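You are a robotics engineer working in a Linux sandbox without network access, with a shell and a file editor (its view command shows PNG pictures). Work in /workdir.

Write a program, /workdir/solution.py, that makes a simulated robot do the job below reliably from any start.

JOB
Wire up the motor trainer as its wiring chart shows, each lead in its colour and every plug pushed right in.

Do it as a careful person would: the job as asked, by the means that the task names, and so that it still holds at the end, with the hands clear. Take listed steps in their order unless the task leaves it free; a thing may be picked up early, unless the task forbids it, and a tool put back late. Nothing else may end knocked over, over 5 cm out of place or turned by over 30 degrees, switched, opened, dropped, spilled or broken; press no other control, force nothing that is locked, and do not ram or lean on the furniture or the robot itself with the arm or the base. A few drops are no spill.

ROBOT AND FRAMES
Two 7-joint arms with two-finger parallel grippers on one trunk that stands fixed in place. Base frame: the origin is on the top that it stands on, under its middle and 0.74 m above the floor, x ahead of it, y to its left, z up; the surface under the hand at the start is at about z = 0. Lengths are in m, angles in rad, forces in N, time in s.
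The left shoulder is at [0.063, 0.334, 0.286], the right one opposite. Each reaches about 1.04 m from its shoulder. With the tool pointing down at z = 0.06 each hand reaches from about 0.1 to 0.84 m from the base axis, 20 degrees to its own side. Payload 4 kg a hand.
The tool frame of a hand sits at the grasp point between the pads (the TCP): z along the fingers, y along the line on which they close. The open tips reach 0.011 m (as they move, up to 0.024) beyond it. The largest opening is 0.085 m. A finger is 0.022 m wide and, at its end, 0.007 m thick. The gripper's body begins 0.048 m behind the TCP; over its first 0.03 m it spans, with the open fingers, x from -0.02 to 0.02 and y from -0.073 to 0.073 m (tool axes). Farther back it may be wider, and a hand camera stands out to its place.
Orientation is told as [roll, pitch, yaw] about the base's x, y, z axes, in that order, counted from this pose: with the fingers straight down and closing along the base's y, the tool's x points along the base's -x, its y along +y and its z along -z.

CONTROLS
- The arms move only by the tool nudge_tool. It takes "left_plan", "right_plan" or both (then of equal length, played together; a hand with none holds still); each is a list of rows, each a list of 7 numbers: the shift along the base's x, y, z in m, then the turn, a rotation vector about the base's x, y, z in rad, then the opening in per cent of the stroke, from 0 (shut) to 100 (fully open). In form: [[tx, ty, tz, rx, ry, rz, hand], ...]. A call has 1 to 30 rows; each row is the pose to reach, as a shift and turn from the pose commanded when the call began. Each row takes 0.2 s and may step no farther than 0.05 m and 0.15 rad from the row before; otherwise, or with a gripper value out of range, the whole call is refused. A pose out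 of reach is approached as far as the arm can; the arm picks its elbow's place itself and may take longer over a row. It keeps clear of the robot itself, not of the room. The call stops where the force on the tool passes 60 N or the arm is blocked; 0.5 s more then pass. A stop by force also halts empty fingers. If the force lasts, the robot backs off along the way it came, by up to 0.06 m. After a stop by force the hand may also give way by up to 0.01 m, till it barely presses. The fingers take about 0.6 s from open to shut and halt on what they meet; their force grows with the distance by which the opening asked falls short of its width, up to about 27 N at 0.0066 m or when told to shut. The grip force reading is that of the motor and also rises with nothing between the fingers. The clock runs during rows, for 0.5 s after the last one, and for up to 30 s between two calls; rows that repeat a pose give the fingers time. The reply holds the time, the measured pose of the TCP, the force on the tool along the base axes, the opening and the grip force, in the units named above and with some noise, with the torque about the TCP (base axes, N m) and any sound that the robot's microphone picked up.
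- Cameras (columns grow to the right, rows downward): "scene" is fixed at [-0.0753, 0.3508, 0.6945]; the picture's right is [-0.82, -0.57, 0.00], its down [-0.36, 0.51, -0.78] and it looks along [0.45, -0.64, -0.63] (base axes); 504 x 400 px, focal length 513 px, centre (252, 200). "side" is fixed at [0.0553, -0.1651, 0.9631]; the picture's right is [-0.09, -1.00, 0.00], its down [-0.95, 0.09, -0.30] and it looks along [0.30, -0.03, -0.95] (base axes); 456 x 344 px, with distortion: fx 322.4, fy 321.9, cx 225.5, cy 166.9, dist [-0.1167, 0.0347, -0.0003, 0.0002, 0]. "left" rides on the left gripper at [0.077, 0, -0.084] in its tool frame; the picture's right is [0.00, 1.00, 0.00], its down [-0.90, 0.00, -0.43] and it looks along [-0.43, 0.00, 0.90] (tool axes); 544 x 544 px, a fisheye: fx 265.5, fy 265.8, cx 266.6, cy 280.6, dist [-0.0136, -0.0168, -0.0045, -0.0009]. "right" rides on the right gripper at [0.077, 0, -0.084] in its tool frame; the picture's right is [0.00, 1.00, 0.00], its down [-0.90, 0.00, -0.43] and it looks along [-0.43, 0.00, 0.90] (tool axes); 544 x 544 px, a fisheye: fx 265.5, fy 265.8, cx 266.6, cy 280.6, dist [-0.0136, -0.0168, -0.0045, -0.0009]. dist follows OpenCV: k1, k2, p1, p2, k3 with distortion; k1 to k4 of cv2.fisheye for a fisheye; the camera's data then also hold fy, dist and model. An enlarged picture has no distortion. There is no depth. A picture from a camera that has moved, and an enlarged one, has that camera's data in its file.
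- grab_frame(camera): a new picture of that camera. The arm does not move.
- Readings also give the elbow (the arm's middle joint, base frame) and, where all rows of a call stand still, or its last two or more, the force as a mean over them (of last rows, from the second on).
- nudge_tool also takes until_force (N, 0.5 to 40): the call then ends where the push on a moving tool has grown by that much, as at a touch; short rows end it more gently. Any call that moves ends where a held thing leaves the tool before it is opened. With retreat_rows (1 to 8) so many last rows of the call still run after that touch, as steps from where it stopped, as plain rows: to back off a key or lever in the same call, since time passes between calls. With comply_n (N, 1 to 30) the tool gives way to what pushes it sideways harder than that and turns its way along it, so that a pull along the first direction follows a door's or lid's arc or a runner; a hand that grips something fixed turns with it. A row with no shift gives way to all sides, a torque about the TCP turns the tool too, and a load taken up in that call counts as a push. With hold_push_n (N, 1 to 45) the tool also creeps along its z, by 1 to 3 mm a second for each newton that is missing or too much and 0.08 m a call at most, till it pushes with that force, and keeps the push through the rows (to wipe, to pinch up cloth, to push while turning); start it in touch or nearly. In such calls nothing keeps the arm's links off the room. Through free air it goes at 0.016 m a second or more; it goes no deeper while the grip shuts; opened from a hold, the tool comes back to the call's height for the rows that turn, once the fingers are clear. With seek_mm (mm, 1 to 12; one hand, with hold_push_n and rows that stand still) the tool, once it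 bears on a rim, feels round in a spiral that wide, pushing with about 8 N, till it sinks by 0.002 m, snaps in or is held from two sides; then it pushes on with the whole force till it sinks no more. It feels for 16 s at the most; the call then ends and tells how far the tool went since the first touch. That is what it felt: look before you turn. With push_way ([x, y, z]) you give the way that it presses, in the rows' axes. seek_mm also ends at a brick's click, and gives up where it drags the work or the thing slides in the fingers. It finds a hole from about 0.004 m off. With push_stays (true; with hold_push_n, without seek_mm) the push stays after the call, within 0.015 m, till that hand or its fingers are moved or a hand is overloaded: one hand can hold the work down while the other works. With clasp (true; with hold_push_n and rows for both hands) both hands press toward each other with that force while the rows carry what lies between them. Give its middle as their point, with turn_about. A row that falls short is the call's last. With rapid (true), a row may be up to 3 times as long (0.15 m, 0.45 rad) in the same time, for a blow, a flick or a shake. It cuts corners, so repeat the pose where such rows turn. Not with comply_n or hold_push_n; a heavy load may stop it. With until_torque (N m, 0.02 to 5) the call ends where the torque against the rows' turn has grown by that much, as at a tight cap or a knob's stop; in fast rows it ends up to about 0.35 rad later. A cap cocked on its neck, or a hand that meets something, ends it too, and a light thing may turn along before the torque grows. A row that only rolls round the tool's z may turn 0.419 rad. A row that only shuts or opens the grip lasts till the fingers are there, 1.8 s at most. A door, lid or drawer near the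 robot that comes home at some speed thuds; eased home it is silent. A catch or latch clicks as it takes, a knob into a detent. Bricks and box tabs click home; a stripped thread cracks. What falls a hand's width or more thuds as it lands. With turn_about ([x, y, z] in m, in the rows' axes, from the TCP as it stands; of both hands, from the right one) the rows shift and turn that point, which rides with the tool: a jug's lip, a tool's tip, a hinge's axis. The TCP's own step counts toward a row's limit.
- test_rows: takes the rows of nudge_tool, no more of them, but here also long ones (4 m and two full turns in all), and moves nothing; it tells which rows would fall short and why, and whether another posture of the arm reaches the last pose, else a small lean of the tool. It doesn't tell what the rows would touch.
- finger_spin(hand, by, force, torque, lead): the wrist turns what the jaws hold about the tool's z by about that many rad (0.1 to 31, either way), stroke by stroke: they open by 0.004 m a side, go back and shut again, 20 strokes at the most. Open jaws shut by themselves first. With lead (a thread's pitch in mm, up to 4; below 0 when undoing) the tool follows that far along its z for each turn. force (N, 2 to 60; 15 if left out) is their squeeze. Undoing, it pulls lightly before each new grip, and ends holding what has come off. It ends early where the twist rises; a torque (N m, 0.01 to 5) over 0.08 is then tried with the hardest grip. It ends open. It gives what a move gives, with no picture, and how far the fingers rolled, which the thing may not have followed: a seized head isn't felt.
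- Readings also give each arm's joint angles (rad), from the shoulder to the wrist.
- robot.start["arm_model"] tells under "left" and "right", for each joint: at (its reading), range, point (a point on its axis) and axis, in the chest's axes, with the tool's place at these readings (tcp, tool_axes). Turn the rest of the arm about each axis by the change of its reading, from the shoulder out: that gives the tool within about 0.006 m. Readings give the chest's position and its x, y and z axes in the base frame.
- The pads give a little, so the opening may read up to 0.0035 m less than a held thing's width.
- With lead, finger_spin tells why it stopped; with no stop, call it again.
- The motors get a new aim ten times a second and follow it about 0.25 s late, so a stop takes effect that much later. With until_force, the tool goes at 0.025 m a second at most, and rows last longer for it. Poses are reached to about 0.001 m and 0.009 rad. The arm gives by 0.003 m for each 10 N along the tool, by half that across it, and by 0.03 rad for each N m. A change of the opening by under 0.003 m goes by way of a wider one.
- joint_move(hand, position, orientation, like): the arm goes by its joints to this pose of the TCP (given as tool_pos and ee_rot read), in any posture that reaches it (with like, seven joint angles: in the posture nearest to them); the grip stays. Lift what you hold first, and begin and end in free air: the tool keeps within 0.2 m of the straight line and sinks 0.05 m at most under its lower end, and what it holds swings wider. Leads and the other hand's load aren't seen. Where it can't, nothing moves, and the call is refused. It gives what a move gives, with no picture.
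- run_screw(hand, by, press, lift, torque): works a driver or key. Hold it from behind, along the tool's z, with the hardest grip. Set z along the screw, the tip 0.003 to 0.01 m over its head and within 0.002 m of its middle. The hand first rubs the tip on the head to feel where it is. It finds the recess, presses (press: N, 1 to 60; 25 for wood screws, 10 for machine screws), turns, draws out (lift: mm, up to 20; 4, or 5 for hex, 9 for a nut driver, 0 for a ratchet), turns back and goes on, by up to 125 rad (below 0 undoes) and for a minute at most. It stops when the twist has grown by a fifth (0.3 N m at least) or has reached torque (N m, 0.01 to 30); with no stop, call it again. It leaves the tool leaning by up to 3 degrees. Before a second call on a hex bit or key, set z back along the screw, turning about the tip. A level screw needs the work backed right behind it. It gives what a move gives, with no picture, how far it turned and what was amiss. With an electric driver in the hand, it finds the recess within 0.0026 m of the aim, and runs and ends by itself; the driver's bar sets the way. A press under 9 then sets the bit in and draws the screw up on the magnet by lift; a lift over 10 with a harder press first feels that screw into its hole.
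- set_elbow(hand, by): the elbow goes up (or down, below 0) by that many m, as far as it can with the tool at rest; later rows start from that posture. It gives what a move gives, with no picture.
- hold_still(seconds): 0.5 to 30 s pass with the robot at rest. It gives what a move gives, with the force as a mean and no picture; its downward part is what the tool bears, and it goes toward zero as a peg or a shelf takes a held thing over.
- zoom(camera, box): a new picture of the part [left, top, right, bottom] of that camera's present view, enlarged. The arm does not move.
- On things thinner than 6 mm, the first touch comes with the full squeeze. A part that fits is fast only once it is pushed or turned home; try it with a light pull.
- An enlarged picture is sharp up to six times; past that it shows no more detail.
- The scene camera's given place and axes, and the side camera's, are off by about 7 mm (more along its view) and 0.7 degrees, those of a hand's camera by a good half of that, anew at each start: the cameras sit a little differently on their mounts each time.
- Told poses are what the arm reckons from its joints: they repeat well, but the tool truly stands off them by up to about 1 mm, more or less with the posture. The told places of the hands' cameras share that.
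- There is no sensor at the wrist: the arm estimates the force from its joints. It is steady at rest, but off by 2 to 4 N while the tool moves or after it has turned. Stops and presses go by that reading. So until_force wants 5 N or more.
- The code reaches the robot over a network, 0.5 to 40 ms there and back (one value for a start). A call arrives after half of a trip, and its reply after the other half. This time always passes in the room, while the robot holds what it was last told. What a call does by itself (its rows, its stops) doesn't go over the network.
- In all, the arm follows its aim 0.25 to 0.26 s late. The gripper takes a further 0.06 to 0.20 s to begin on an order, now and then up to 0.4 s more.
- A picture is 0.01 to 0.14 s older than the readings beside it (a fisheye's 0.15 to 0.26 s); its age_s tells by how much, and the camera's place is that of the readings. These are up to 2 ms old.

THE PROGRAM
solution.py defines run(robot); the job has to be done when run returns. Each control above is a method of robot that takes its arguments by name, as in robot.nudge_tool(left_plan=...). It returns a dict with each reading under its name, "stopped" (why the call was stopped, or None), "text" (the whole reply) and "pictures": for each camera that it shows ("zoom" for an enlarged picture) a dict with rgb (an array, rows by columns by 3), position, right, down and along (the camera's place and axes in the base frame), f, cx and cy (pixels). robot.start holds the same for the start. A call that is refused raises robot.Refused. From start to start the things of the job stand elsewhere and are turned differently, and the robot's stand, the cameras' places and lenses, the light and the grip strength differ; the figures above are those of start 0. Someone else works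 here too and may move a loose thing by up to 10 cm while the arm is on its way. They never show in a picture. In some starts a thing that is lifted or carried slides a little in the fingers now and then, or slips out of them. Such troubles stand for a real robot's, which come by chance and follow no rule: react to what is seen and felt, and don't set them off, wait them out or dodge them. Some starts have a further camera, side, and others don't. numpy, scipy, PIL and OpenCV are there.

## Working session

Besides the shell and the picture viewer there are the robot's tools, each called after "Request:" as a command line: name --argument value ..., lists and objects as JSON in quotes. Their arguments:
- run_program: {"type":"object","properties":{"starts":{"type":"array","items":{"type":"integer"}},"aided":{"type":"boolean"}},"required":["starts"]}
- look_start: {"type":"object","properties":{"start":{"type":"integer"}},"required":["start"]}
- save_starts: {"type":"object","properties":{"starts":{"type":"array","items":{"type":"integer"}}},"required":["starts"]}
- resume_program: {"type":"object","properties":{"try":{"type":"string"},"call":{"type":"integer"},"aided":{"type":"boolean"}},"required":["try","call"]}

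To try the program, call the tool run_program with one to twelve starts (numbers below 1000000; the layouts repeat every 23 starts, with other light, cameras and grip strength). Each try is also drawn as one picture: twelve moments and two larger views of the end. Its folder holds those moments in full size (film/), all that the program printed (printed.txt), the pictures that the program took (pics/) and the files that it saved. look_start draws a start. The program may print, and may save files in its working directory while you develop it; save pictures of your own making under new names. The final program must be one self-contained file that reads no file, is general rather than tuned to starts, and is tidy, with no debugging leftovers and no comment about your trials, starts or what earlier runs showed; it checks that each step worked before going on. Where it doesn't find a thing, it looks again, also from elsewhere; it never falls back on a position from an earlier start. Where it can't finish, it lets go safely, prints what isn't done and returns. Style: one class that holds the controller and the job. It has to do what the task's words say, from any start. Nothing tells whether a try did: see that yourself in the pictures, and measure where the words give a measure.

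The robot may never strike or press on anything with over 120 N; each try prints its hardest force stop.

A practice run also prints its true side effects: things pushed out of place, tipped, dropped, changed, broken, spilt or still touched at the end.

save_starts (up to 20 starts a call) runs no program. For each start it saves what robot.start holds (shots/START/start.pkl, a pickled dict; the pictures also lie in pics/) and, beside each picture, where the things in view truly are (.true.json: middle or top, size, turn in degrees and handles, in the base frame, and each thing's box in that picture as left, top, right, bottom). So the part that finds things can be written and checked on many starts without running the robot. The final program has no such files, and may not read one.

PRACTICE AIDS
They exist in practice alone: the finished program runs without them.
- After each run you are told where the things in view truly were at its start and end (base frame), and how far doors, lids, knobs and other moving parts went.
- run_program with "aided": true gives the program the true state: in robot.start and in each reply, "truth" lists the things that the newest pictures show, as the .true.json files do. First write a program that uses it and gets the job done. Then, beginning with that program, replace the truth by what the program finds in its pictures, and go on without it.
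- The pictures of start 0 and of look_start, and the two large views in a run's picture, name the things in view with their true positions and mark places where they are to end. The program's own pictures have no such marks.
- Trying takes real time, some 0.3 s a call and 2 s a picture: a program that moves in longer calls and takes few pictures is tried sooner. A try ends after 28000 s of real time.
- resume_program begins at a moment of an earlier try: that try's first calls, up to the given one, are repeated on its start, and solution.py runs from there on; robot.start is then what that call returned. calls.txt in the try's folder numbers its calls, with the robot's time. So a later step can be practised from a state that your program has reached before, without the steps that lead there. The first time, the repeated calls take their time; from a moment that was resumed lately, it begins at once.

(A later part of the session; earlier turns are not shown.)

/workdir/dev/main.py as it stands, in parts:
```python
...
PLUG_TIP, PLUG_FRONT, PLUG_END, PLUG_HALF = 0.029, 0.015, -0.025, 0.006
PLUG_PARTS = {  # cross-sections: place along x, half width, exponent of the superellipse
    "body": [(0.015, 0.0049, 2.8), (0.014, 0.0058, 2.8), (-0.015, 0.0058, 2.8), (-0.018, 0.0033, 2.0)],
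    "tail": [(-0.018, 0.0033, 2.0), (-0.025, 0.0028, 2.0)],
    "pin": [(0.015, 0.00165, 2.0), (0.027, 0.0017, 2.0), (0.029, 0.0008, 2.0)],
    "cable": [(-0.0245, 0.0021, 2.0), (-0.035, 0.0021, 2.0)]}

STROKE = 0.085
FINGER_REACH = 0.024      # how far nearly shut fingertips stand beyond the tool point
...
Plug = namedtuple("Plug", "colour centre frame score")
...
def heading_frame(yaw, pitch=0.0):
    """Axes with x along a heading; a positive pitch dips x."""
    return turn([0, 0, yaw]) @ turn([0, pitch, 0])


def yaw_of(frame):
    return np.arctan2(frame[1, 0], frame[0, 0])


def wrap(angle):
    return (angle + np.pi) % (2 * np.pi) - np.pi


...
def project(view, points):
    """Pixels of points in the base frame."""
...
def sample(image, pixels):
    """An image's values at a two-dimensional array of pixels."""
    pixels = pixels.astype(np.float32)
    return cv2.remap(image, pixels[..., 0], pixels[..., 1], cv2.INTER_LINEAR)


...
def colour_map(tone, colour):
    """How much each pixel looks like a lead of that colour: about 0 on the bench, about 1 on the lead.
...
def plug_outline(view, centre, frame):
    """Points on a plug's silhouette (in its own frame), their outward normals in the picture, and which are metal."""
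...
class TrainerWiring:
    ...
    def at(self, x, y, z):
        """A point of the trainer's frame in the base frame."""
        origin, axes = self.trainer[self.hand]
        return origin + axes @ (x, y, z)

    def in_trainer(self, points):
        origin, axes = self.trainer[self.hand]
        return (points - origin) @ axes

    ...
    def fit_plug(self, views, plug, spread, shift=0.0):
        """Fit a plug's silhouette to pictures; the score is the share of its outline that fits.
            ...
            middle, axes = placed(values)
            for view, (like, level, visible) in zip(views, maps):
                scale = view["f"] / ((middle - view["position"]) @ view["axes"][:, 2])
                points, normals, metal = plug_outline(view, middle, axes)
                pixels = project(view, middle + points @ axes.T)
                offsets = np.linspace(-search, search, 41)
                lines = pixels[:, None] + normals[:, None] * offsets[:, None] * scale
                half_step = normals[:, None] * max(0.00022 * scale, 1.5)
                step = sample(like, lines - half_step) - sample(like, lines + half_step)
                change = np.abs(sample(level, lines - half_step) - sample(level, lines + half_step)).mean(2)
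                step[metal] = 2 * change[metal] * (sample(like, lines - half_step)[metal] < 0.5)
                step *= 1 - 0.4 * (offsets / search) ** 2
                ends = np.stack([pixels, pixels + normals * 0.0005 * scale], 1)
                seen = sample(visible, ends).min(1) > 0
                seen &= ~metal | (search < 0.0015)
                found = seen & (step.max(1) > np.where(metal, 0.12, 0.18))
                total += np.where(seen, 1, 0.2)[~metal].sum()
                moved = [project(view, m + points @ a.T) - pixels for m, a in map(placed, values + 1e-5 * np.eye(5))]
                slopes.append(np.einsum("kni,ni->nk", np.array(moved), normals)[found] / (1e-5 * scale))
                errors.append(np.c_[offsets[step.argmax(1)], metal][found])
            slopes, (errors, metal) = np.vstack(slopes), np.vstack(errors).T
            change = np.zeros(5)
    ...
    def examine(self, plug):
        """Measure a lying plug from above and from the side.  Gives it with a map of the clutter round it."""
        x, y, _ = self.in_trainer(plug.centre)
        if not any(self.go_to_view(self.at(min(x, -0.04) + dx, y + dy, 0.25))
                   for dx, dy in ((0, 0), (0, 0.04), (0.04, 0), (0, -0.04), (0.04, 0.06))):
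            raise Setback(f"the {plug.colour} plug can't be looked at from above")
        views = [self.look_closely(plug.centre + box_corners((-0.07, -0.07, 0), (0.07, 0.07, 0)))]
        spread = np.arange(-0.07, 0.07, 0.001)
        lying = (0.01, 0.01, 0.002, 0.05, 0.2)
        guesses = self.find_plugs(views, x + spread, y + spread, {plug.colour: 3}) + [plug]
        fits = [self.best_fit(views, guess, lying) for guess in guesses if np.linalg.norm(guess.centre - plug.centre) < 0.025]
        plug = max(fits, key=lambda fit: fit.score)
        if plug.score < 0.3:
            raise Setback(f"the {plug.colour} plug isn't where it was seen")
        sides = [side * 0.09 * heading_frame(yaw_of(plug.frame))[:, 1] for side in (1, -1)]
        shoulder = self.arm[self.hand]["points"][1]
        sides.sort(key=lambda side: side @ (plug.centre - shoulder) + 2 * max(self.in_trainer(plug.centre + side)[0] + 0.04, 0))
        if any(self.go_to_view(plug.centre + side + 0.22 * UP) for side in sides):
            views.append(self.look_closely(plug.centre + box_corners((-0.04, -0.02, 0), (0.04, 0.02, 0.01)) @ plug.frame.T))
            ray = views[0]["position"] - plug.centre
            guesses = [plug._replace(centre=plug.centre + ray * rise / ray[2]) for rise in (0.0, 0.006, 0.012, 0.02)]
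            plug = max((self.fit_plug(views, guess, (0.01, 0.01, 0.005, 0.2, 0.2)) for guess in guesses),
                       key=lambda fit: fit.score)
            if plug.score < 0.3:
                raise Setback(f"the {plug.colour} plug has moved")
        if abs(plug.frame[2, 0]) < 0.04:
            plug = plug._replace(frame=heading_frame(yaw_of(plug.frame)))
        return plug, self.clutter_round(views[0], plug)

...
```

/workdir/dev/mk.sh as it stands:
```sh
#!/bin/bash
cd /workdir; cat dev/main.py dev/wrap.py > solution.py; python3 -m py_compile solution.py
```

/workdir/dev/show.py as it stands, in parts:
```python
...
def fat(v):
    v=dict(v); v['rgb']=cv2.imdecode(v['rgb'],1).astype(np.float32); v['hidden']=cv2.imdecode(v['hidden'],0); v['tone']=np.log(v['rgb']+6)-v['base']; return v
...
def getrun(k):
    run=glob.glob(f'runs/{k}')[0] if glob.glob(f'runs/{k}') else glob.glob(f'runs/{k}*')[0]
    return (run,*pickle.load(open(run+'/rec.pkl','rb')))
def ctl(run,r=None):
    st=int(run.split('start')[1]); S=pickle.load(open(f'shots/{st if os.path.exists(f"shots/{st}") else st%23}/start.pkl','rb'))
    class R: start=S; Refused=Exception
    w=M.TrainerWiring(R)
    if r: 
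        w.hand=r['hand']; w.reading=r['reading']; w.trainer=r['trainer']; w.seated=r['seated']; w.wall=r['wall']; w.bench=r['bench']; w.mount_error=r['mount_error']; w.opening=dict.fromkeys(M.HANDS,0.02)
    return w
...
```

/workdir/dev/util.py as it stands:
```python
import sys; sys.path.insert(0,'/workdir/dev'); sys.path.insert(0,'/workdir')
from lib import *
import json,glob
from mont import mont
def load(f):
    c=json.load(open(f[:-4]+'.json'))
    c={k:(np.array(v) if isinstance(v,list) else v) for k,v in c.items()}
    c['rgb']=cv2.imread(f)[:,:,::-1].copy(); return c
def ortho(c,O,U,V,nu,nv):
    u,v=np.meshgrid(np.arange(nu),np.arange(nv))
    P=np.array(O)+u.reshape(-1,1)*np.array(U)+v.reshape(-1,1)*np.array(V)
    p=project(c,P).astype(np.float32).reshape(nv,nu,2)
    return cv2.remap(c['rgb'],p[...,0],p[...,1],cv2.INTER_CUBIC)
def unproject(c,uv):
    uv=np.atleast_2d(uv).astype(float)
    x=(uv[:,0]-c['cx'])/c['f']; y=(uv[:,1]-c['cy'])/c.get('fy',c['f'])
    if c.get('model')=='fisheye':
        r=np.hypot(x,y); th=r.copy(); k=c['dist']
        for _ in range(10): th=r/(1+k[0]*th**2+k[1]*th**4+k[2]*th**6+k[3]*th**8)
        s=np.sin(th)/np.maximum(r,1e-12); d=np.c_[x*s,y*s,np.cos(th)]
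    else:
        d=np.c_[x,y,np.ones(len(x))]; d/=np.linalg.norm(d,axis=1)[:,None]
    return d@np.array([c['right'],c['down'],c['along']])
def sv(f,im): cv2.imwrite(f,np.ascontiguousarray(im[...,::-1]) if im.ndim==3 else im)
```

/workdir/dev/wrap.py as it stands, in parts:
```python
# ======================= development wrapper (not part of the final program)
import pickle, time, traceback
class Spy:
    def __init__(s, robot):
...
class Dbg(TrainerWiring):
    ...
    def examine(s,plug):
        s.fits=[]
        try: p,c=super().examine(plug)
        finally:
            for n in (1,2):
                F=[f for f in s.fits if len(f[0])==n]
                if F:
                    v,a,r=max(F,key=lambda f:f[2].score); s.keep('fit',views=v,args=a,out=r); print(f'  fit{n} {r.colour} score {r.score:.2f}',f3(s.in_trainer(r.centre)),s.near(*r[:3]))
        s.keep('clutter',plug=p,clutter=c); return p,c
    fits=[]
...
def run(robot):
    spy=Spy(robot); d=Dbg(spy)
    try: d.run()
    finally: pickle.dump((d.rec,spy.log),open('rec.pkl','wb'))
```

View /workdir/v/a.png

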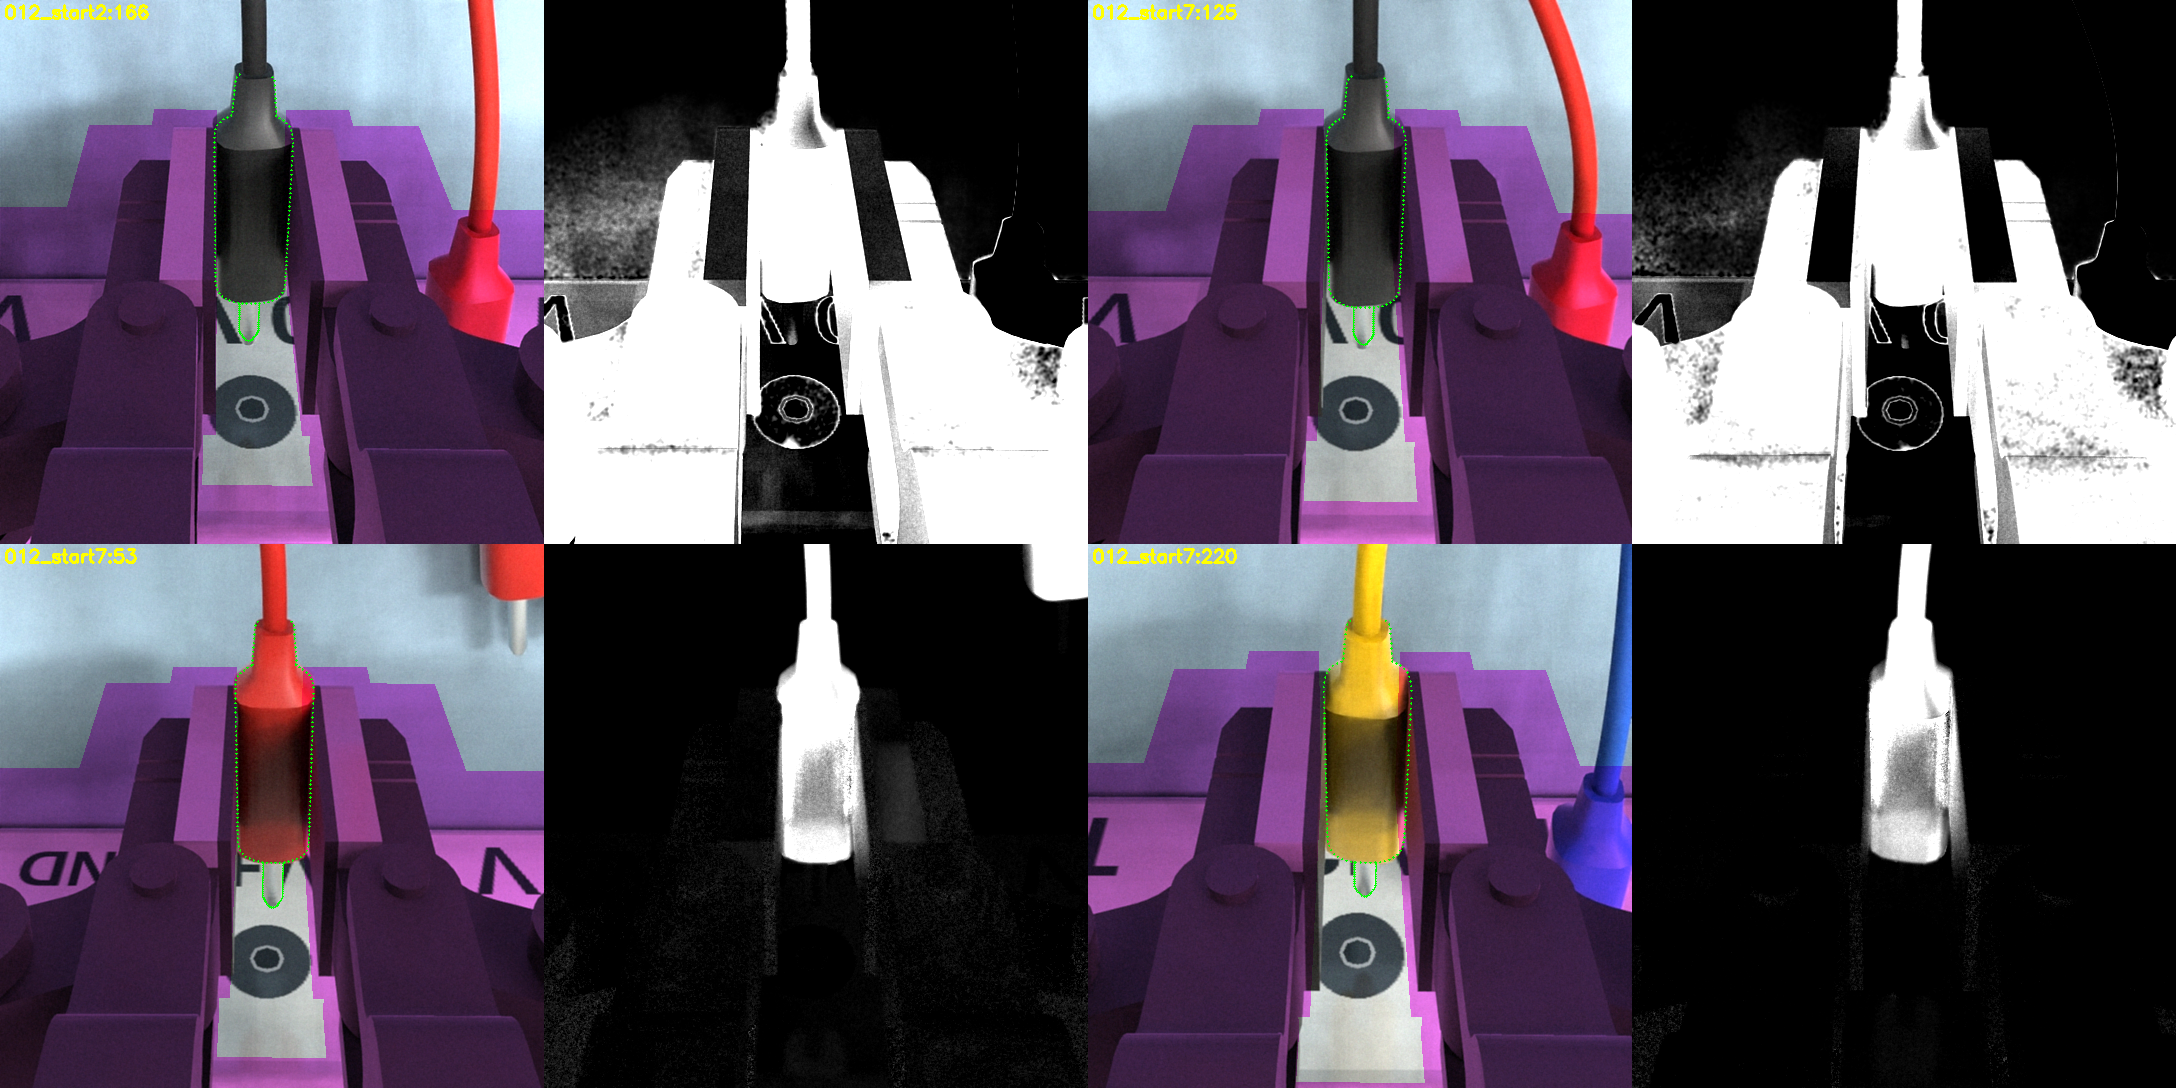

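```bash
cd /workdir && cat > dev/t9.py <<'E'
"""replay recorded fits against truth"""
from show import *
import collections
def truth_of(r,colour,c):
    T=[t for t in r['truth'] or [] if t['name']==colour+' plug']
    if not T: return None
    t=min(T,key=lambda t:np.linalg.norm(t['centre']-c)); return t if np.linalg.norm(t['centre']-c)<0.02 else None
def items(pats):
    for run in sorted(sum((glob.glob('runs/'+p) for p in pats),[])):
        if not os.path.exists(run+'/rec.pkl'): continue
        _,rec,log=getrun(run[5:])
        for r in rec:
            if r['kind']=='fit': yield run,r
def evaluate(pats,kinds,verbose=False,mod=None):
    out=collections.defaultdict(list)
    for run,r in items(pats):
        kind='held' if r.get('held') else 'socket' if r.get('socket') else 'lie%d'%len(r['views'])
        if kind not in kinds: continue
        w=ctl(run,r); V=[fat(v) for v in r['views']]; a=list(r['args']); a[0]=M.Plug(*a[0])
        t=truth_of(r,a[0].colour,r['out'][1])
        if not t: continue
        if kind=='socket': w.seated=set(w.seated)-{r['socket']}
        if mod: a=mod(kind,a,t,w)
        p=w.fit_plug(V,*a)
        e=p.frame.T@(p.centre+p.frame[:,0]*0.002-t['centre'])*1000
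        row=[*e,-np.degrees(np.arcsin(p.frame[2,0]))-(90-t['tilt']),p.score,w.trainer[w.hand][0][2]*1000]
        out[kind,p.colour].append(row)
        if verbose: print(run,r['n'],kind,p.colour,np.round(row,1))
    for k in sorted(out):
        A=np.array(out[k]); print(k,len(A),'mean',np.round(A.mean(0),2),'sd',np.round(A.std(0),2),'minscore',A[:,4].min().round(2))
    return out
if __name__=='__main__':
    evaluate(['011_start1','012*'],sys.argv[1].split(','))
E
python3 - <<'E'
import json,glob
t=json.load(open(glob.glob('/workdir/shots/0/pics/*left.true.json')[0])); print([x for x in (t if isinstance(t,list) else t.get('things',t)) if 'plug' in str(x)][:1])
E
time python3 dev/t9.py held,lie1,lie2,socket
```

```text
[{'name': 'black plug', 'centre': [0.357, 0.05, 0.006], 'size': [0.012, 0.012, 0.054], 'yaw': -80.0, 'tilt': 90, 'foot_top_z': [0.0, 0.012], 'box': [274, 134, 284, 166]}]
('held', 'black') 13 mean [-0.37  0.35  1.51  3.42  0.66  0.28] sd [1.02 0.51 0.47 1.64 0.05 0.14] minscore 0.54
('held', 'blue') 11 mean [-1.23  0.43  1.57  0.68  0.72  0.26] sd [0.97 0.39 0.52 0.43 0.05 0.16] minscore 0.58
('held', 'red') 11 mean [-1.27  0.28  1.87  0.6   0.74  0.29] sd [0.65 0.51 0.41 0.48 0.02 0.15] minscore 0.71
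('held', 'yellow') 10 mean [-1.1   0.22  1.62  0.18  0.75  0.23] sd [1.29 0.37 0.76 1.2  0.05 0.13] minscore 0.72
('lie1', 'black') 10 mean [ 0.31  0.53 -0.7   0.13  0.99  0.28] sd [0.48 0.55 1.08 0.51 0.03 0.15] minscore 0.9
('lie1', 'blue') 10 mean [-0.12  0.77  1.4   0.67  1.    0.28] sd [0.71 0.28 0.48 0.8  0.   0.15] minscore 1.0
('lie1', 'red') 10 mean [-0.05  0.26  2.    0.61  1.    0.28] sd [0.81 0.39 0.47 0.46 0.01 0.15] minscore 0.98
('lie1', 'yellow') 10 mean [-0.15 -0.4   0.57  1.51  1.    0.23] sd [0.89 0.92 0.64 0.99 0.   0.13] minscore 1.0
('lie2', 'black') 10 mean [ 0.33  0.49  1.91 -0.4   0.86  0.28] sd [0.5  0.52 0.91 0.75 0.03 0.15] minscore 0.82
('lie2', 'blue') 10 mean [-0.04  0.8   1.14  0.27  0.96  0.28] sd [0.64 0.28 0.43 1.57 0.06 0.15] minscore 0.85
('lie2', 'red') 10 mean [-0.07  0.29  1.13  0.7   1.    0.28] sd [0.89 0.4  0.41 0.68 0.   0.15] minscore 0.99
('lie2', 'yellow') 10 mean [-0.13 -0.39  1.15  0.6   1.    0.23] sd [0.82 0.91 1.02 0.56 0.01 0.13] minscore 0.97
('socket', 'black') 10 mean [0.64 0.35 0.29 0.72 0.92 0.23] sd [0.65 0.33 0.2  0.19 0.05 0.13] minscore 0.82
('socket', 'blue') 10 mean [0.19 0.61 0.3  0.37 0.87 0.23] sd [0.92 0.37 0.18 0.41 0.06 0.13] minscore 0.76
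('socket', 'red') 10 mean [0.33 0.28 0.42 0.48 0.8  0.23] sd [0.81 0.38 0.14 0.47 0.15 0.13] minscore 0.54
('socket', 'yellow') 10 mean [0.18 0.33 0.43 0.23 0.79 0.23] sd [1.1  0.34 0.2  0.65 0.09 0.13] minscore 0.63
real	0m20.131s
user	0m19.175s
sys	0m0.560s
```

```bash
cd /workdir && cat > dev/t10.py <<'E'
from show import *
for k in sys.argv[1:]:
  for run in sorted(glob.glob('runs/'+k)):
    _,rec,log=getrun(run[5:]); print(run)
    for i,(n,name,kw,r) in enumerate(log):
        if kw.get('until_force')==16:
            h='left' if 'left_plan' in kw else 'right'
            p0=np.array(log[i-1][3][h+'_tool_pos']); F0=np.array(log[i-1][3][h+'_wrist_force'])
            j=i
            while 'snap' not in log[j][3]['text'] and j<i+3: j+=1
            p=np.array(log[j][3][h+'_tool_pos']); F=np.array(log[j][3][h+'_wrist_force'])
            col=[q for q in rec if q.get('held') and q['n']<=n][-1]['out'][0]
            print('  ',n,col,j-i,'moved',np.round((p-p0)*1000,1),'dF',np.round(F-F0,1),'first',np.round((np.array(r[h+'_tool_pos'])-p0)*1000,1),np.round(np.array(r[h+'_wrist_force'])-F0,1), 'rot',np.round(np.array(log[j][3][h+'_ee_rot'])-log[i-1][3][h+'_ee_rot'],3))
E
python3 dev/t10.py 011_start1 '012*'
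```

```text
runs/011_start1
   244 blue 0 moved [17.3 -0.7  1.4] dF [-11.8   2.    4.3] first [17.3 -0.7  1.4] [-11.8   2.    4.3] rot [ 0.001  0.011 -0.003]
   269 blue 0 moved [17.3  0.3  1.2] dF [-11.4   3.6   3.7] first [17.3  0.3  1.2] [-11.4   3.6   3.7] rot [ 0.007  0.01  -0.001]
   292 red 0 moved [18.3 -0.1  0.8] dF [-11.1  -1.9   3.4] first [18.3 -0.1  0.8] [-11.1  -1.9   3.4] rot [ 0.001  0.01  -0.004]
   315 red 0 moved [17.5 -0.4  1.6] dF [-10.3   1.8   7.1] first [17.5 -0.4  1.6] [-10.3   1.8   7.1] rot [ 0.003  0.011 -0.005]
   341 black 0 moved [18.6  0.6  0.3] dF [-10.2   0.3   2.2] first [18.6  0.6  0.3] [-10.2   0.3   2.2] rot [ 0.003  0.012 -0.003]
   364 black 0 moved [18.1  0.   0.6] dF [-10.7  -2.5  -0.4] first [18.1  0.   0.6] [-10.7  -2.5  -0.4] rot [ 0.     0.015 -0.003]
   387 yellow 0 moved [17.4 -0.7  1.3] dF [-11.5   4.1   6.1] first [17.4 -0.7  1.3] [-11.5   4.1   6.1] rot [ 0.002  0.013 -0.006]
   410 yellow 0 moved [16.4 -0.8  1.5] dF [-11.1   5.1   7.2] first [16.4 -0.8  1.5] [-11.1   5.1   7.2] rot [ 0.003  0.01  -0.003]
runs/012_start0
   56 blue 0 moved [17.1 -0.3  1.1] dF [-13.9   3.5   6.4] first [17.1 -0.3  1.1] [-13.9   3.5   6.4] rot [ 0.005  0.007 -0.004]
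   79 blue 0 moved [17.2  0.3 -0.2] dF [-12.    3.6   5.2] first [17.2  0.3 -0.2] [-12.    3.6   5.2] rot [ 0.005  0.015 -0.002]
   102 red 0 moved [17.4  0.2  1.1] dF [-10.9   3.    8.6] first [17.4  0.2  1.1] [-10.9   3.    8.6] rot [0.004 0.015 0.   ]
   125 red 0 moved [16.9  0.8  1. ] dF [0.7 0.6 4.6] first [16.9  0.8  1. ] [0.7 0.6 4.6] rot [0.004 0.005 0.   ]
   147 black 0 moved [17.9  0.5  0.3] dF [-10.    4.4   6.5] first [17.9  0.5  0.3] [-10.    4.4   6.5] rot [ 0.005  0.013 -0.001]
   173 black 0 moved [19.  -0.5 -0.4] dF [-7.2  0.9  5.8] first [19.  -0.5 -0.4] [-7.2  0.9  5.8] rot [ 0.005  0.013 -0.003]
   198 yellow 1 moved [18.7  0.9  2. ] dF [-5.4 -4.4 -2.5] first [5.4 0.8 1.1] [-3.5 -3.2 -2.1] rot [-0.009  0.044  0.007]
   221 yellow 0 moved [17.5 -0.2  0.2] dF [1.5 2.7 0.1] first [17.5 -0.2  0.2] [1.5 2.7 0.1] rot [-0.001  0.004 -0.001]
runs/012_start2
   53 blue 0 moved [19.2 -0.1 -0.1] dF [-8.5  0.9  5.4] first [19.2 -0.1 -0.1] [-8.5  0.9  5.4] rot [ 0.003  0.011 -0.002]
   76 blue 0 moved [17.5 -0.6  0.7] dF [-10.5   1.4   3.1] first [17.5 -0.6  0.7] [-10.5   1.4   3.1] rot [ 0.014  0.011 -0.002]
   99 red 0 moved [17.5 -0.2  1. ] dF [-12.7   0.7   5.4] first [17.5 -0.2  1. ] [-12.7   0.7   5.4] rot [ 0.005  0.009 -0.002]
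   122 red 0 moved [17.6  0.6  1.1] dF [-10.4   5.8   4.5] first [17.6  0.6  1.1] [-10.4   5.8   4.5] rot [ 0.003  0.013 -0.006]
   145 black 0 moved [17.9 -0.4  0.1] dF [-10.8   5.6   4.9] first [17.9 -0.4  0.1] [-10.8   5.6   4.9] rot [ 0.003  0.014 -0.004]
   170 black 1 moved [17.5  0.   0.7] dF [-14.7   0.3   5.9] first [14.1 -0.2  0.3] [ 1.5 -2.9 -1.3] rot [ 0.002  0.02  -0.003]
   194 yellow 1 moved [19.8 -0.3 -0.6] dF [-23.4   7.3   8.8] first [14.9  0.   0.1] [-10.6   2.3   2.9] rot [ 0.014  0.032 -0.01 ]
   218 yellow 0 moved [17.6 -0.5  0.5] dF [-6.8  2.5  6.1] first [17.6 -0.5  0.5] [-6.8  2.5  6.1] rot [ 0.005  0.013 -0.002]
runs/012_start7
   55 red 0 moved [17.6 -0.1  0.8] dF [-14.6   2.6   5. ] first [17.6 -0.1  0.8] [-14.6   2.6   5. ] rot [ 0.004  0.005 -0.004]
   81 red 0 moved [17.3 -0.1  0.4] dF [-13.5   4.1   6.6] first [17.3 -0.1  0.4] [-13.5   4.1   6.6] rot [ 0.005  0.01  -0.001]
   104 black 0 moved [19.6  0.3 -0.8] dF [-12.    4.   -1.7] first [19.6  0.3 -0.8] [-12.    4.   -1.7] rot [ 0.005  0.014 -0.002]
   129 black 1 moved [18.   0.4 -1. ] dF [-19.2   3.    1.4] first [14.3  0.1 -1.4] [-3.6 -2.4 -3.5] rot [ 0.01   0.019 -0.008]
   153 blue 0 moved [17.3 -0.3  1. ] dF [-7.7  7.5  1.6] first [17.3 -0.3  1. ] [-7.7  7.5  1.6] rot [0.007 0.011 0.   ]
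   176 blue 0 moved [18.9 -0.4  0.6] dF [-8.4  3.6  3.9] first [18.9 -0.4  0.6] [-8.4  3.6  3.9] rot [ 0.005  0.014 -0.002]
   199 yellow 0 moved [17.2  0.   1.8] dF [-7.5  3.2  7.7] first [17.2  0.   1.8] [-7.5  3.2  7.7] rot [ 0.005  0.013 -0.002]
   222 yellow 1 moved [16.8  0.2  0.4] dF [-14.3   6.7   7.7] first [14.7  0.3 -0.1] [ 4.4 -3.   1.5] rot [ 0.005  0.019 -0.006]
runs/012_start8
   55 blue 0 moved [17.5 -0.1  0.6] dF [-9.6  5.5  2.9] first [17.5 -0.1  0.6] [-9.6  5.5  2.9] rot [ 0.006  0.009 -0.001]
   78 blue 0 moved [17.2 -0.1  1.1] dF [-11.2   1.1   9.1] first [17.2 -0.1  1.1] [-11.2   1.1   9.1] rot [ 0.004  0.012 -0.003]
   101 red 0 moved [18.4  0.5 -0.2] dF [-11.4  -1.4   2.5] first [18.4  0.5 -0.2] [-11.4  -1.4   2.5] rot [ 0.004  0.012 -0.007]
   124 red 0 moved [17.7 -0.2  1. ] dF [-12.6  -0.1   3.2] first [17.7 -0.2  1. ] [-12.6  -0.1   3.2] rot [ 0.002  0.009 -0.008]
   147 black 0 moved [19.6 -0.1 -1.2] dF [-8.3  1.2 -0.1] first [19.6 -0.1 -1.2] [-8.3  1.2 -0.1] rot [ 0.004  0.008 -0.003]
   172 black 1 moved [22.  -0.4 -0.6] dF [-31.6   1.1   6.7] first [16.4 -0.1 -0.2] [-12.8   0.7   2.1] rot [ 0.003  0.04  -0.02 ]
   196 yellow 0 moved [18.1  0.   0.4] dF [-9.7  2.   3.4] first [18.1  0.   0.4] [-9.7  2.   3.4] rot [ 0.003  0.014 -0.005]
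   219 yellow 1 moved [17.7  0.   2.7] dF [ 0.1 -0.4  1. ] first [5.6 0.1 0.9] [ 1.3 -0.5  2.7] rot [ 0.     0.075 -0.014]
```

```bash
cd /workdir && cat > dev/t11.py <<'E'
from t9 import *
# residual of the outline by segment, with the pose held at the truth's height and pitch
acc=collections.defaultdict(list)
for run,r in items(['011_start1','012*']):
    if not r.get('held'): continue
    w=ctl(run,r); V=[fat(v) for v in r['views']]; p=M.Plug(*r['out']); t=truth_of(r,p.colour,p.centre)
    fr=M.heading_frame(M.yaw_of(p.frame),np.radians(90-t['tilt']))
    ray=p.centre-V[0]['position']; c=p.centre+ray*(t['centre'][2]+w.trainer[w.hand][0][2]-p.centre[2])/ray[2]
    q=w.fit_plug(V,M.Plug(p.colour,c,fr,0),(0.005,0.002,0.00002,0.0002,0.02))
    v=V[0]; pts,nor,met=M.plug_outline(v,q.centre,q.frame); px=M.project(v,q.centre+pts@q.frame.T)
    sc=v['f']/((q.centre-v['position'])@v['axes'][:,2]); off=np.linspace(-.0012,.0012,49); L=px[:,None]+nor[:,None]*off[:,None]*sc; hs=nor[:,None]*1.5
    like=cv2.GaussianBlur(M.colour_map(v['tone'],p.colour),(0,0),1.2); lev=cv2.GaussianBlur(v['tone'],(0,0),1.2)
    s1=M.sample(like,L-hs)-M.sample(like,L+hs); s2=np.abs(M.sample(lev,L-hs)-M.sample(lev,L+hs)).mean(2)
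    for P,n,m,a,b in zip(pts*1000,nor,met,s1,s2):
        seg='pin side' if m and abs(n[0])>.8 else 'pin tip' if m else 'front' if P[0]>13 and n[1]>.8 else 'front corner' if P[0]>13 and n[1]>.2 else 'side f' if P[0]>8 else 'side' if P[0]>-14.9 else 'shoulder' if P[0]>-17.5 else 'tail side' if abs(n[0])>.9 else 'tail end'
        if a.max()>.18: acc[seg,p.colour,'col'].append(off[a.argmax()]*1000)
        if b.max()>.1: acc[seg,p.colour,'lum'].append(off[b.argmax()]*1000)
for seg in sorted({k[0] for k in acc}):
    print(f'{seg:13s}',' | '.join(f"{c} "+' '.join(f"{np.median(acc[seg,c,k]):+.2f}({len(acc[seg,c,k])})" if acc[seg,c,k] else '  -  ' for k in('col','lum')) for c in M.COLOURS))
E
python3 dev/t11.py
```

```text
front         red +0.10(151) +0.25(151) | black +0.00(179) +0.05(179) | blue +0.15(151) +0.35(151) | yellow +0.15(139) +0.20(139)
front corner  red +0.15(71) +0.40(71) | black +0.10(82) +0.35(87) | blue +0.00(69) +0.50(71) | yellow +0.12(62) +0.47(62)
pin side      red +1.20(1) +0.00(383) | black +0.70(193) +0.10(352) | blue +0.60(2) +0.05(388) | yellow +0.85(1) +0.00(274)
pin tip       red   -   -0.10(49) | black -0.32(38) -0.25(54) | blue   -   -0.05(46) | yellow   -   -0.10(58)
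shoulder      red +0.40(175) +0.45(175) | black -0.85(204) +0.50(203) | blue +0.25(175) +0.30(175) | yellow +0.25(164) +0.35(164)
side          red -0.07(586) -0.15(604) | black +1.20(89) -0.15(710) | blue -0.20(603) -0.15(608) | yellow -0.05(513) -0.15(529)
side f        red -0.25(148) +0.00(168) | black -0.35(87) -0.20(196) | blue -0.40(130) +0.05(165) | yellow -0.35(129) +0.17(148)
tail end      red +0.40(27) +0.45(27) | black -0.60(31) +0.55(31) | blue +0.20(23) +0.25(23) | yellow +0.30(26) +0.38(26)
tail side     red +0.05(215) +0.05(215) | black -0.05(259) +0.05(259) | blue +0.05(220) +0.10(220) | yellow +0.00(187) +0.05(187)
```

```bash
cd /workdir && python3 - <<'E'
s=open('dev/main.py').read()
old=s[s.index("                step = sample(like, lines - half_step) - sample(like, lines + half_step)"):s.index("                step *= 1 - 0.4 * (offsets / search) ** 2")]
new='''                step = sample(like, lines - half_step) - sample(like, lines + half_step)
                change = sample(level, lines + half_step) - sample(level, lines - half_step)
                if colour == "black":                        # its tint fades toward its edges, its darkness doesn't
                    step = change.mean(2) * (sample(like, lines - normals[:, None] * 0.0015 * scale) > 0.4)
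                step[metal] = 2 * np.abs(change[metal]).mean(2) * (sample(like, lines - half_step)[metal] < 0.5)
'''
s=s.replace(old,new)
open('dev/main.py','w').write(s)
E
cat > dev/t12.py <<'E'
from t9 import *
def mod(kind,a,t,w):
    if kind=='held':
        p=a[0]; a[0]=p._replace(centre=p.centre+(0,0,t['centre'][2]+w.trainer[w.hand][0][2]-p.centre[2]))
    return a
base=dict(M.PLUG_PARTS)
for name,body,tail in (('old',base['body'],base['tail']),
   ('A',[(0.0151,0.0051,3),(0.014,0.006,3),(-0.0152,0.006,3),(-0.0183,0.0033,2)],[(-0.0183,0.0033,2),(-0.0254,0.0028,2)]),
   ('B',[(0.0152,0.005,2.8),(0.0141,0.0059,2.8),(-0.0155,0.0059,2.8),(-0.0185,0.0033,2)],[(-0.0185,0.0033,2),(-0.0256,0.0028,2)])):
    M.PLUG_PARTS['body']=body; M.PLUG_PARTS['tail']=tail; M.PLUG_PARTS['cable']=[(tail[1][0]+.0005,.0021,2),(-.035,.0021,2)]
    print(name); evaluate(['011_start1','012*'],['held','lie1','lie2','socket'],mod=mod)
E
python3 dev/t12.py
```

```text
old
('held', 'black') 13 mean [-0.46  0.37  0.73  0.03  0.63  0.28] sd [0.83 0.47 0.36 0.99 0.1  0.14] minscore 0.42
('held', 'blue') 11 mean [-0.62  0.49  0.76 -0.36  0.72  0.26] sd [0.78 0.47 0.55 1.21 0.03 0.16] minscore 0.66
('held', 'red') 11 mean [-0.63  0.34  0.97 -0.28  0.69  0.29] sd [0.84 0.47 0.34 0.97 0.07 0.15] minscore 0.47
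('held', 'yellow') 10 mean [-0.25  0.2   0.74 -0.39  0.76  0.23] sd [0.76 0.37 0.37 0.78 0.06 0.13] minscore 0.7
('lie1', 'black') 10 mean [ 0.23  0.47  0.91 -0.02  0.96  0.28] sd [0.47 0.57 0.53 0.21 0.13 0.15] minscore 0.55
('lie1', 'blue') 10 mean [-0.12  0.77  1.4   0.67  1.    0.28] sd [0.71 0.28 0.48 0.8  0.   0.15] minscore 1.0
('lie1', 'red') 10 mean [-0.05  0.26  2.    0.61  1.    0.28] sd [0.81 0.39 0.47 0.46 0.01 0.15] minscore 0.98
('lie1', 'yellow') 10 mean [-0.15 -0.4   0.57  1.51  1.    0.23] sd [0.89 0.92 0.64 0.99 0.   0.13] minscore 1.0
('lie2', 'black') 10 mean [ 0.28  0.46  1.8  -0.29  0.94  0.28] sd [0.51 0.6  1.03 0.66 0.13 0.15] minscore 0.56
('lie2', 'blue') 10 mean [-0.04  0.8   1.14  0.27  0.96  0.28] sd [0.64 0.28 0.43 1.57 0.06 0.15] minscore 0.85
('lie2', 'red') 10 mean [-0.07  0.29  1.13  0.7   1.    0.28] sd [0.89 0.4  0.41 0.68 0.   0.15] minscore 0.99
('lie2', 'yellow') 10 mean [-0.13 -0.39  1.15  0.6   1.    0.23] sd [0.82 0.91 1.02 0.56 0.01 0.13] minscore 0.97
('socket', 'black') 10 mean [0.24 0.4  0.28 0.91 0.86 0.23] sd [0.82 0.33 0.15 0.27 0.07 0.13] minscore 0.67
('socket', 'blue') 10 mean [0.19 0.61 0.3  0.37 0.87 0.23] sd [0.92 0.37 0.18 0.41 0.06 0.13] minscore 0.76
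('socket', 'red') 10 mean [0.33 0.28 0.42 0.48 0.8  0.23] sd [0.81 0.38 0.14 0.47 0.15 0.13] minscore 0.54
('socket', 'yellow') 10 mean [0.18 0.33 0.43 0.23 0.79 0.23] sd [1.1  0.34 0.2  0.65 0.09 0.13] minscore 0.63
A
('held', 'black') 13 mean [-0.09  0.39  0.25  0.63  0.61  0.28] sd [0.86 0.5  0.31 1.1  0.08 0.14] minscore 0.44
('held', 'blue') 11 mean [-0.12  0.47  0.17  0.06  0.7   0.26] sd [1.01 0.42 0.35 1.09 0.08 0.16] minscore 0.48
('held', 'red') 11 mean [-0.25  0.29  0.42 -0.03  0.69  0.29] sd [0.91 0.49 0.26 0.22 0.11 0.15] minscore 0.34
('held', 'yellow') 10 mean [0.24 0.24 0.17 0.05 0.75 0.23] sd [0.78 0.37 0.21 0.24 0.06 0.13] minscore 0.7
('lie1', 'black') 10 mean [ 0.28  0.49 -1.65 -0.33  0.97  0.28] sd [0.45 0.53 0.86 0.37 0.1  0.15] minscore 0.68
('lie1', 'blue') 10 mean [-0.03  0.76 -0.82  0.04  1.    0.28] sd [0.71 0.3  1.06 0.87 0.   0.15] minscore 1.0
('lie1', 'red') 10 mean [ 0.06  0.26 -0.45  0.11  1.    0.28] sd [0.82 0.41 0.81 0.38 0.01 0.15] minscore 0.98
('lie1', 'yellow') 10 mean [-0.08 -0.41 -2.04  1.31  1.    0.23] sd [0.89 0.92 0.54 1.11 0.   0.13] minscore 1.0
('lie2', 'black') 10 mean [ 0.34  0.46  1.61 -0.77  0.86  0.28] sd [0.48 0.53 1.44 1.3  0.07 0.15] minscore 0.74
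('lie2', 'blue') 10 mean [ 0.06  0.74  1.01 -0.15  0.93  0.28] sd [0.71 0.28 0.95 1.33 0.09 0.15] minscore 0.73
('lie2', 'red') 10 mean [ 0.    0.25  0.96 -0.06  0.98  0.28] sd [0.88 0.41 0.78 1.49 0.05 0.15] minscore 0.83
('lie2', 'yellow') 10 mean [-0.03 -0.41  1.06 -0.37  0.95  0.23] sd [0.87 0.9  1.31 1.94 0.07 0.13] minscore 0.8
('socket', 'black') 10 mean [0.32 0.41 0.32 1.04 0.93 0.23] sd [0.68 0.19 0.2  0.32 0.06 0.13] minscore 0.81
('socket', 'blue') 10 mean [0.31 0.57 0.39 0.3  0.86 0.23] sd [1.06 0.16 0.23 0.45 0.09 0.13] minscore 0.65
('socket', 'red') 10 mean [0.35 0.34 0.46 0.6  0.92 0.23] sd [0.64 0.29 0.26 0.48 0.1  0.13] minscore 0.67
('socket', 'yellow') 10 mean [0.09 0.37 0.44 0.39 0.88 0.23] sd [1.24 0.15 0.18 0.77 0.08 0.13] minscore 0.75
B
('held', 'black') 13 mean [0.04 0.37 0.17 0.84 0.61 0.28] sd [0.86 0.5  0.28 1.32 0.09 0.14] minscore 0.42
('held', 'blue') 11 mean [0.01 0.47 0.12 0.17 0.72 0.26] sd [0.99 0.41 0.31 1.45 0.08 0.16] minscore 0.48
('held', 'red') 11 mean [-0.08  0.29  0.36  0.32  0.7   0.29] sd [0.85 0.49 0.25 0.45 0.1  0.15] minscore 0.4
('held', 'yellow') 10 mean [0.35 0.22 0.16 0.25 0.76 0.23] sd [0.79 0.36 0.19 0.23 0.05 0.13] minscore 0.71
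('lie1', 'black') 10 mean [ 0.28  0.48 -1.24 -1.61  0.97  0.28] sd [0.42 0.54 0.73 0.7  0.1  0.15] minscore 0.65
('lie1', 'blue') 10 mean [-0.01  0.77 -0.6  -0.92  1.    0.28] sd [0.73 0.29 0.78 1.   0.   0.15] minscore 0.99
('lie1', 'red') 10 mean [ 0.06  0.26 -0.05 -1.03  1.    0.28] sd [0.8  0.4  0.61 0.43 0.01 0.15] minscore 0.97
('lie1', 'yellow') 10 mean [-0.1  -0.4  -1.49  0.23  1.    0.23] sd [0.9  0.93 0.54 1.07 0.   0.13] minscore 1.0
('lie2', 'black') 10 mean [ 0.22  0.48  1.85 -0.82  0.88  0.28] sd [0.49 0.53 1.3  1.11 0.1  0.15] minscore 0.62
('lie2', 'blue') 10 mean [ 0.02  0.77  0.94 -0.05  0.95  0.28] sd [0.75 0.29 0.75 1.31 0.06 0.15] minscore 0.82
('lie2', 'red') 10 mean [-0.06  0.27  0.93  0.18  0.99  0.28] sd [0.85 0.39 0.32 0.66 0.01 0.15] minscore 0.97
('lie2', 'yellow') 10 mean [-0.11 -0.4   1.02  0.19  0.97  0.23] sd [0.85 0.91 1.   0.81 0.03 0.13] minscore 0.91
('socket', 'black') 10 mean [0.28 0.45 0.39 1.04 0.95 0.23] sd [0.66 0.24 0.14 0.25 0.05 0.13] minscore 0.82
('socket', 'blue') 10 mean [0.34 0.59 0.18 0.22 0.92 0.23] sd [1.06 0.27 0.25 0.53 0.07 0.13] minscore 0.78
('socket', 'red') 10 mean [0.35 0.26 0.39 0.53 0.85 0.23] sd [0.63 0.3  0.26 0.56 0.15 0.13] minscore 0.57
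('socket', 'yellow') 10 mean [0.1  0.35 0.5  0.3  0.86 0.23] sd [1.22 0.25 0.26 0.7  0.09 0.13] minscore 0.69
```

```bash
cd /workdir && python3 - <<'E'
s=open('dev/main.py').read()
old=s[s.index('    "body": [(0.015'):s.index('STROKE = ')]
new='''    "body": [(0.0151, 0.0051, 2.9), (0.014, 0.0059, 2.9), (-0.0153, 0.0059, 2.9), (-0.0183, 0.0033, 2.0)],
    "tail": [(-0.0183, 0.0033, 2.0), (-0.0254, 0.0028, 2.0)],
    "pin": [(0.015, 0.00165, 2.0), (0.027, 0.0017, 2.0), (0.029, 0.0008, 2.0)],
    "cable": [(-0.025, 0.0021, 2.0), (-0.035, 0.0021, 2.0)]}

'''
s=s.replace(old,new)
old=s[s.index('        if abs(plug.frame[2, 0]) < 0.04:'):s.index('        return plug, self.clutter_round')]
new='''        x, y, z = self.in_trainer(plug.centre)
        if z < 0.0098 and abs(plug.frame[2, 0]) < 0.07:      # it lies flat on the bench
            plug = plug._replace(centre=self.at(x, y, PLUG_HALF), frame=heading_frame(yaw_of(plug.frame)))
'''
s=s.replace(old,new)
open('dev/main.py','w').write(s)
w=open('dev/wrap.py').read()
w=w.replace("import pickle, time, traceback\n","""import pickle, time, traceback, builtins
LOG=[]
def print(*a): LOG.append(' '.join(map(str,a)))
""")
w=w.replace("    finally: pickle.dump((d.rec,spy.log),open('rec.pkl','wb'))","""    finally:
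        pickle.dump((d.rec,spy.log),open('rec.pkl','wb')); open('log.txt','w').write('\\n'.join(LOG)+'\\n')
        builtins.print('\\n'.join(l[:110] for l in LOG if l.startswith(('setback','not done','all eight')) or 'stands out' in l)[-900:], '| seeks',sum('seek_mm' in l for l in LOG),'pops',sum('pop' in l for l in LOG),'refused',sum('REFUSED' in l for l in LOG))""")
open('dev/wrap.py','w').write(w)
E
bash dev/mk.sh
```

```text
(no output)
```

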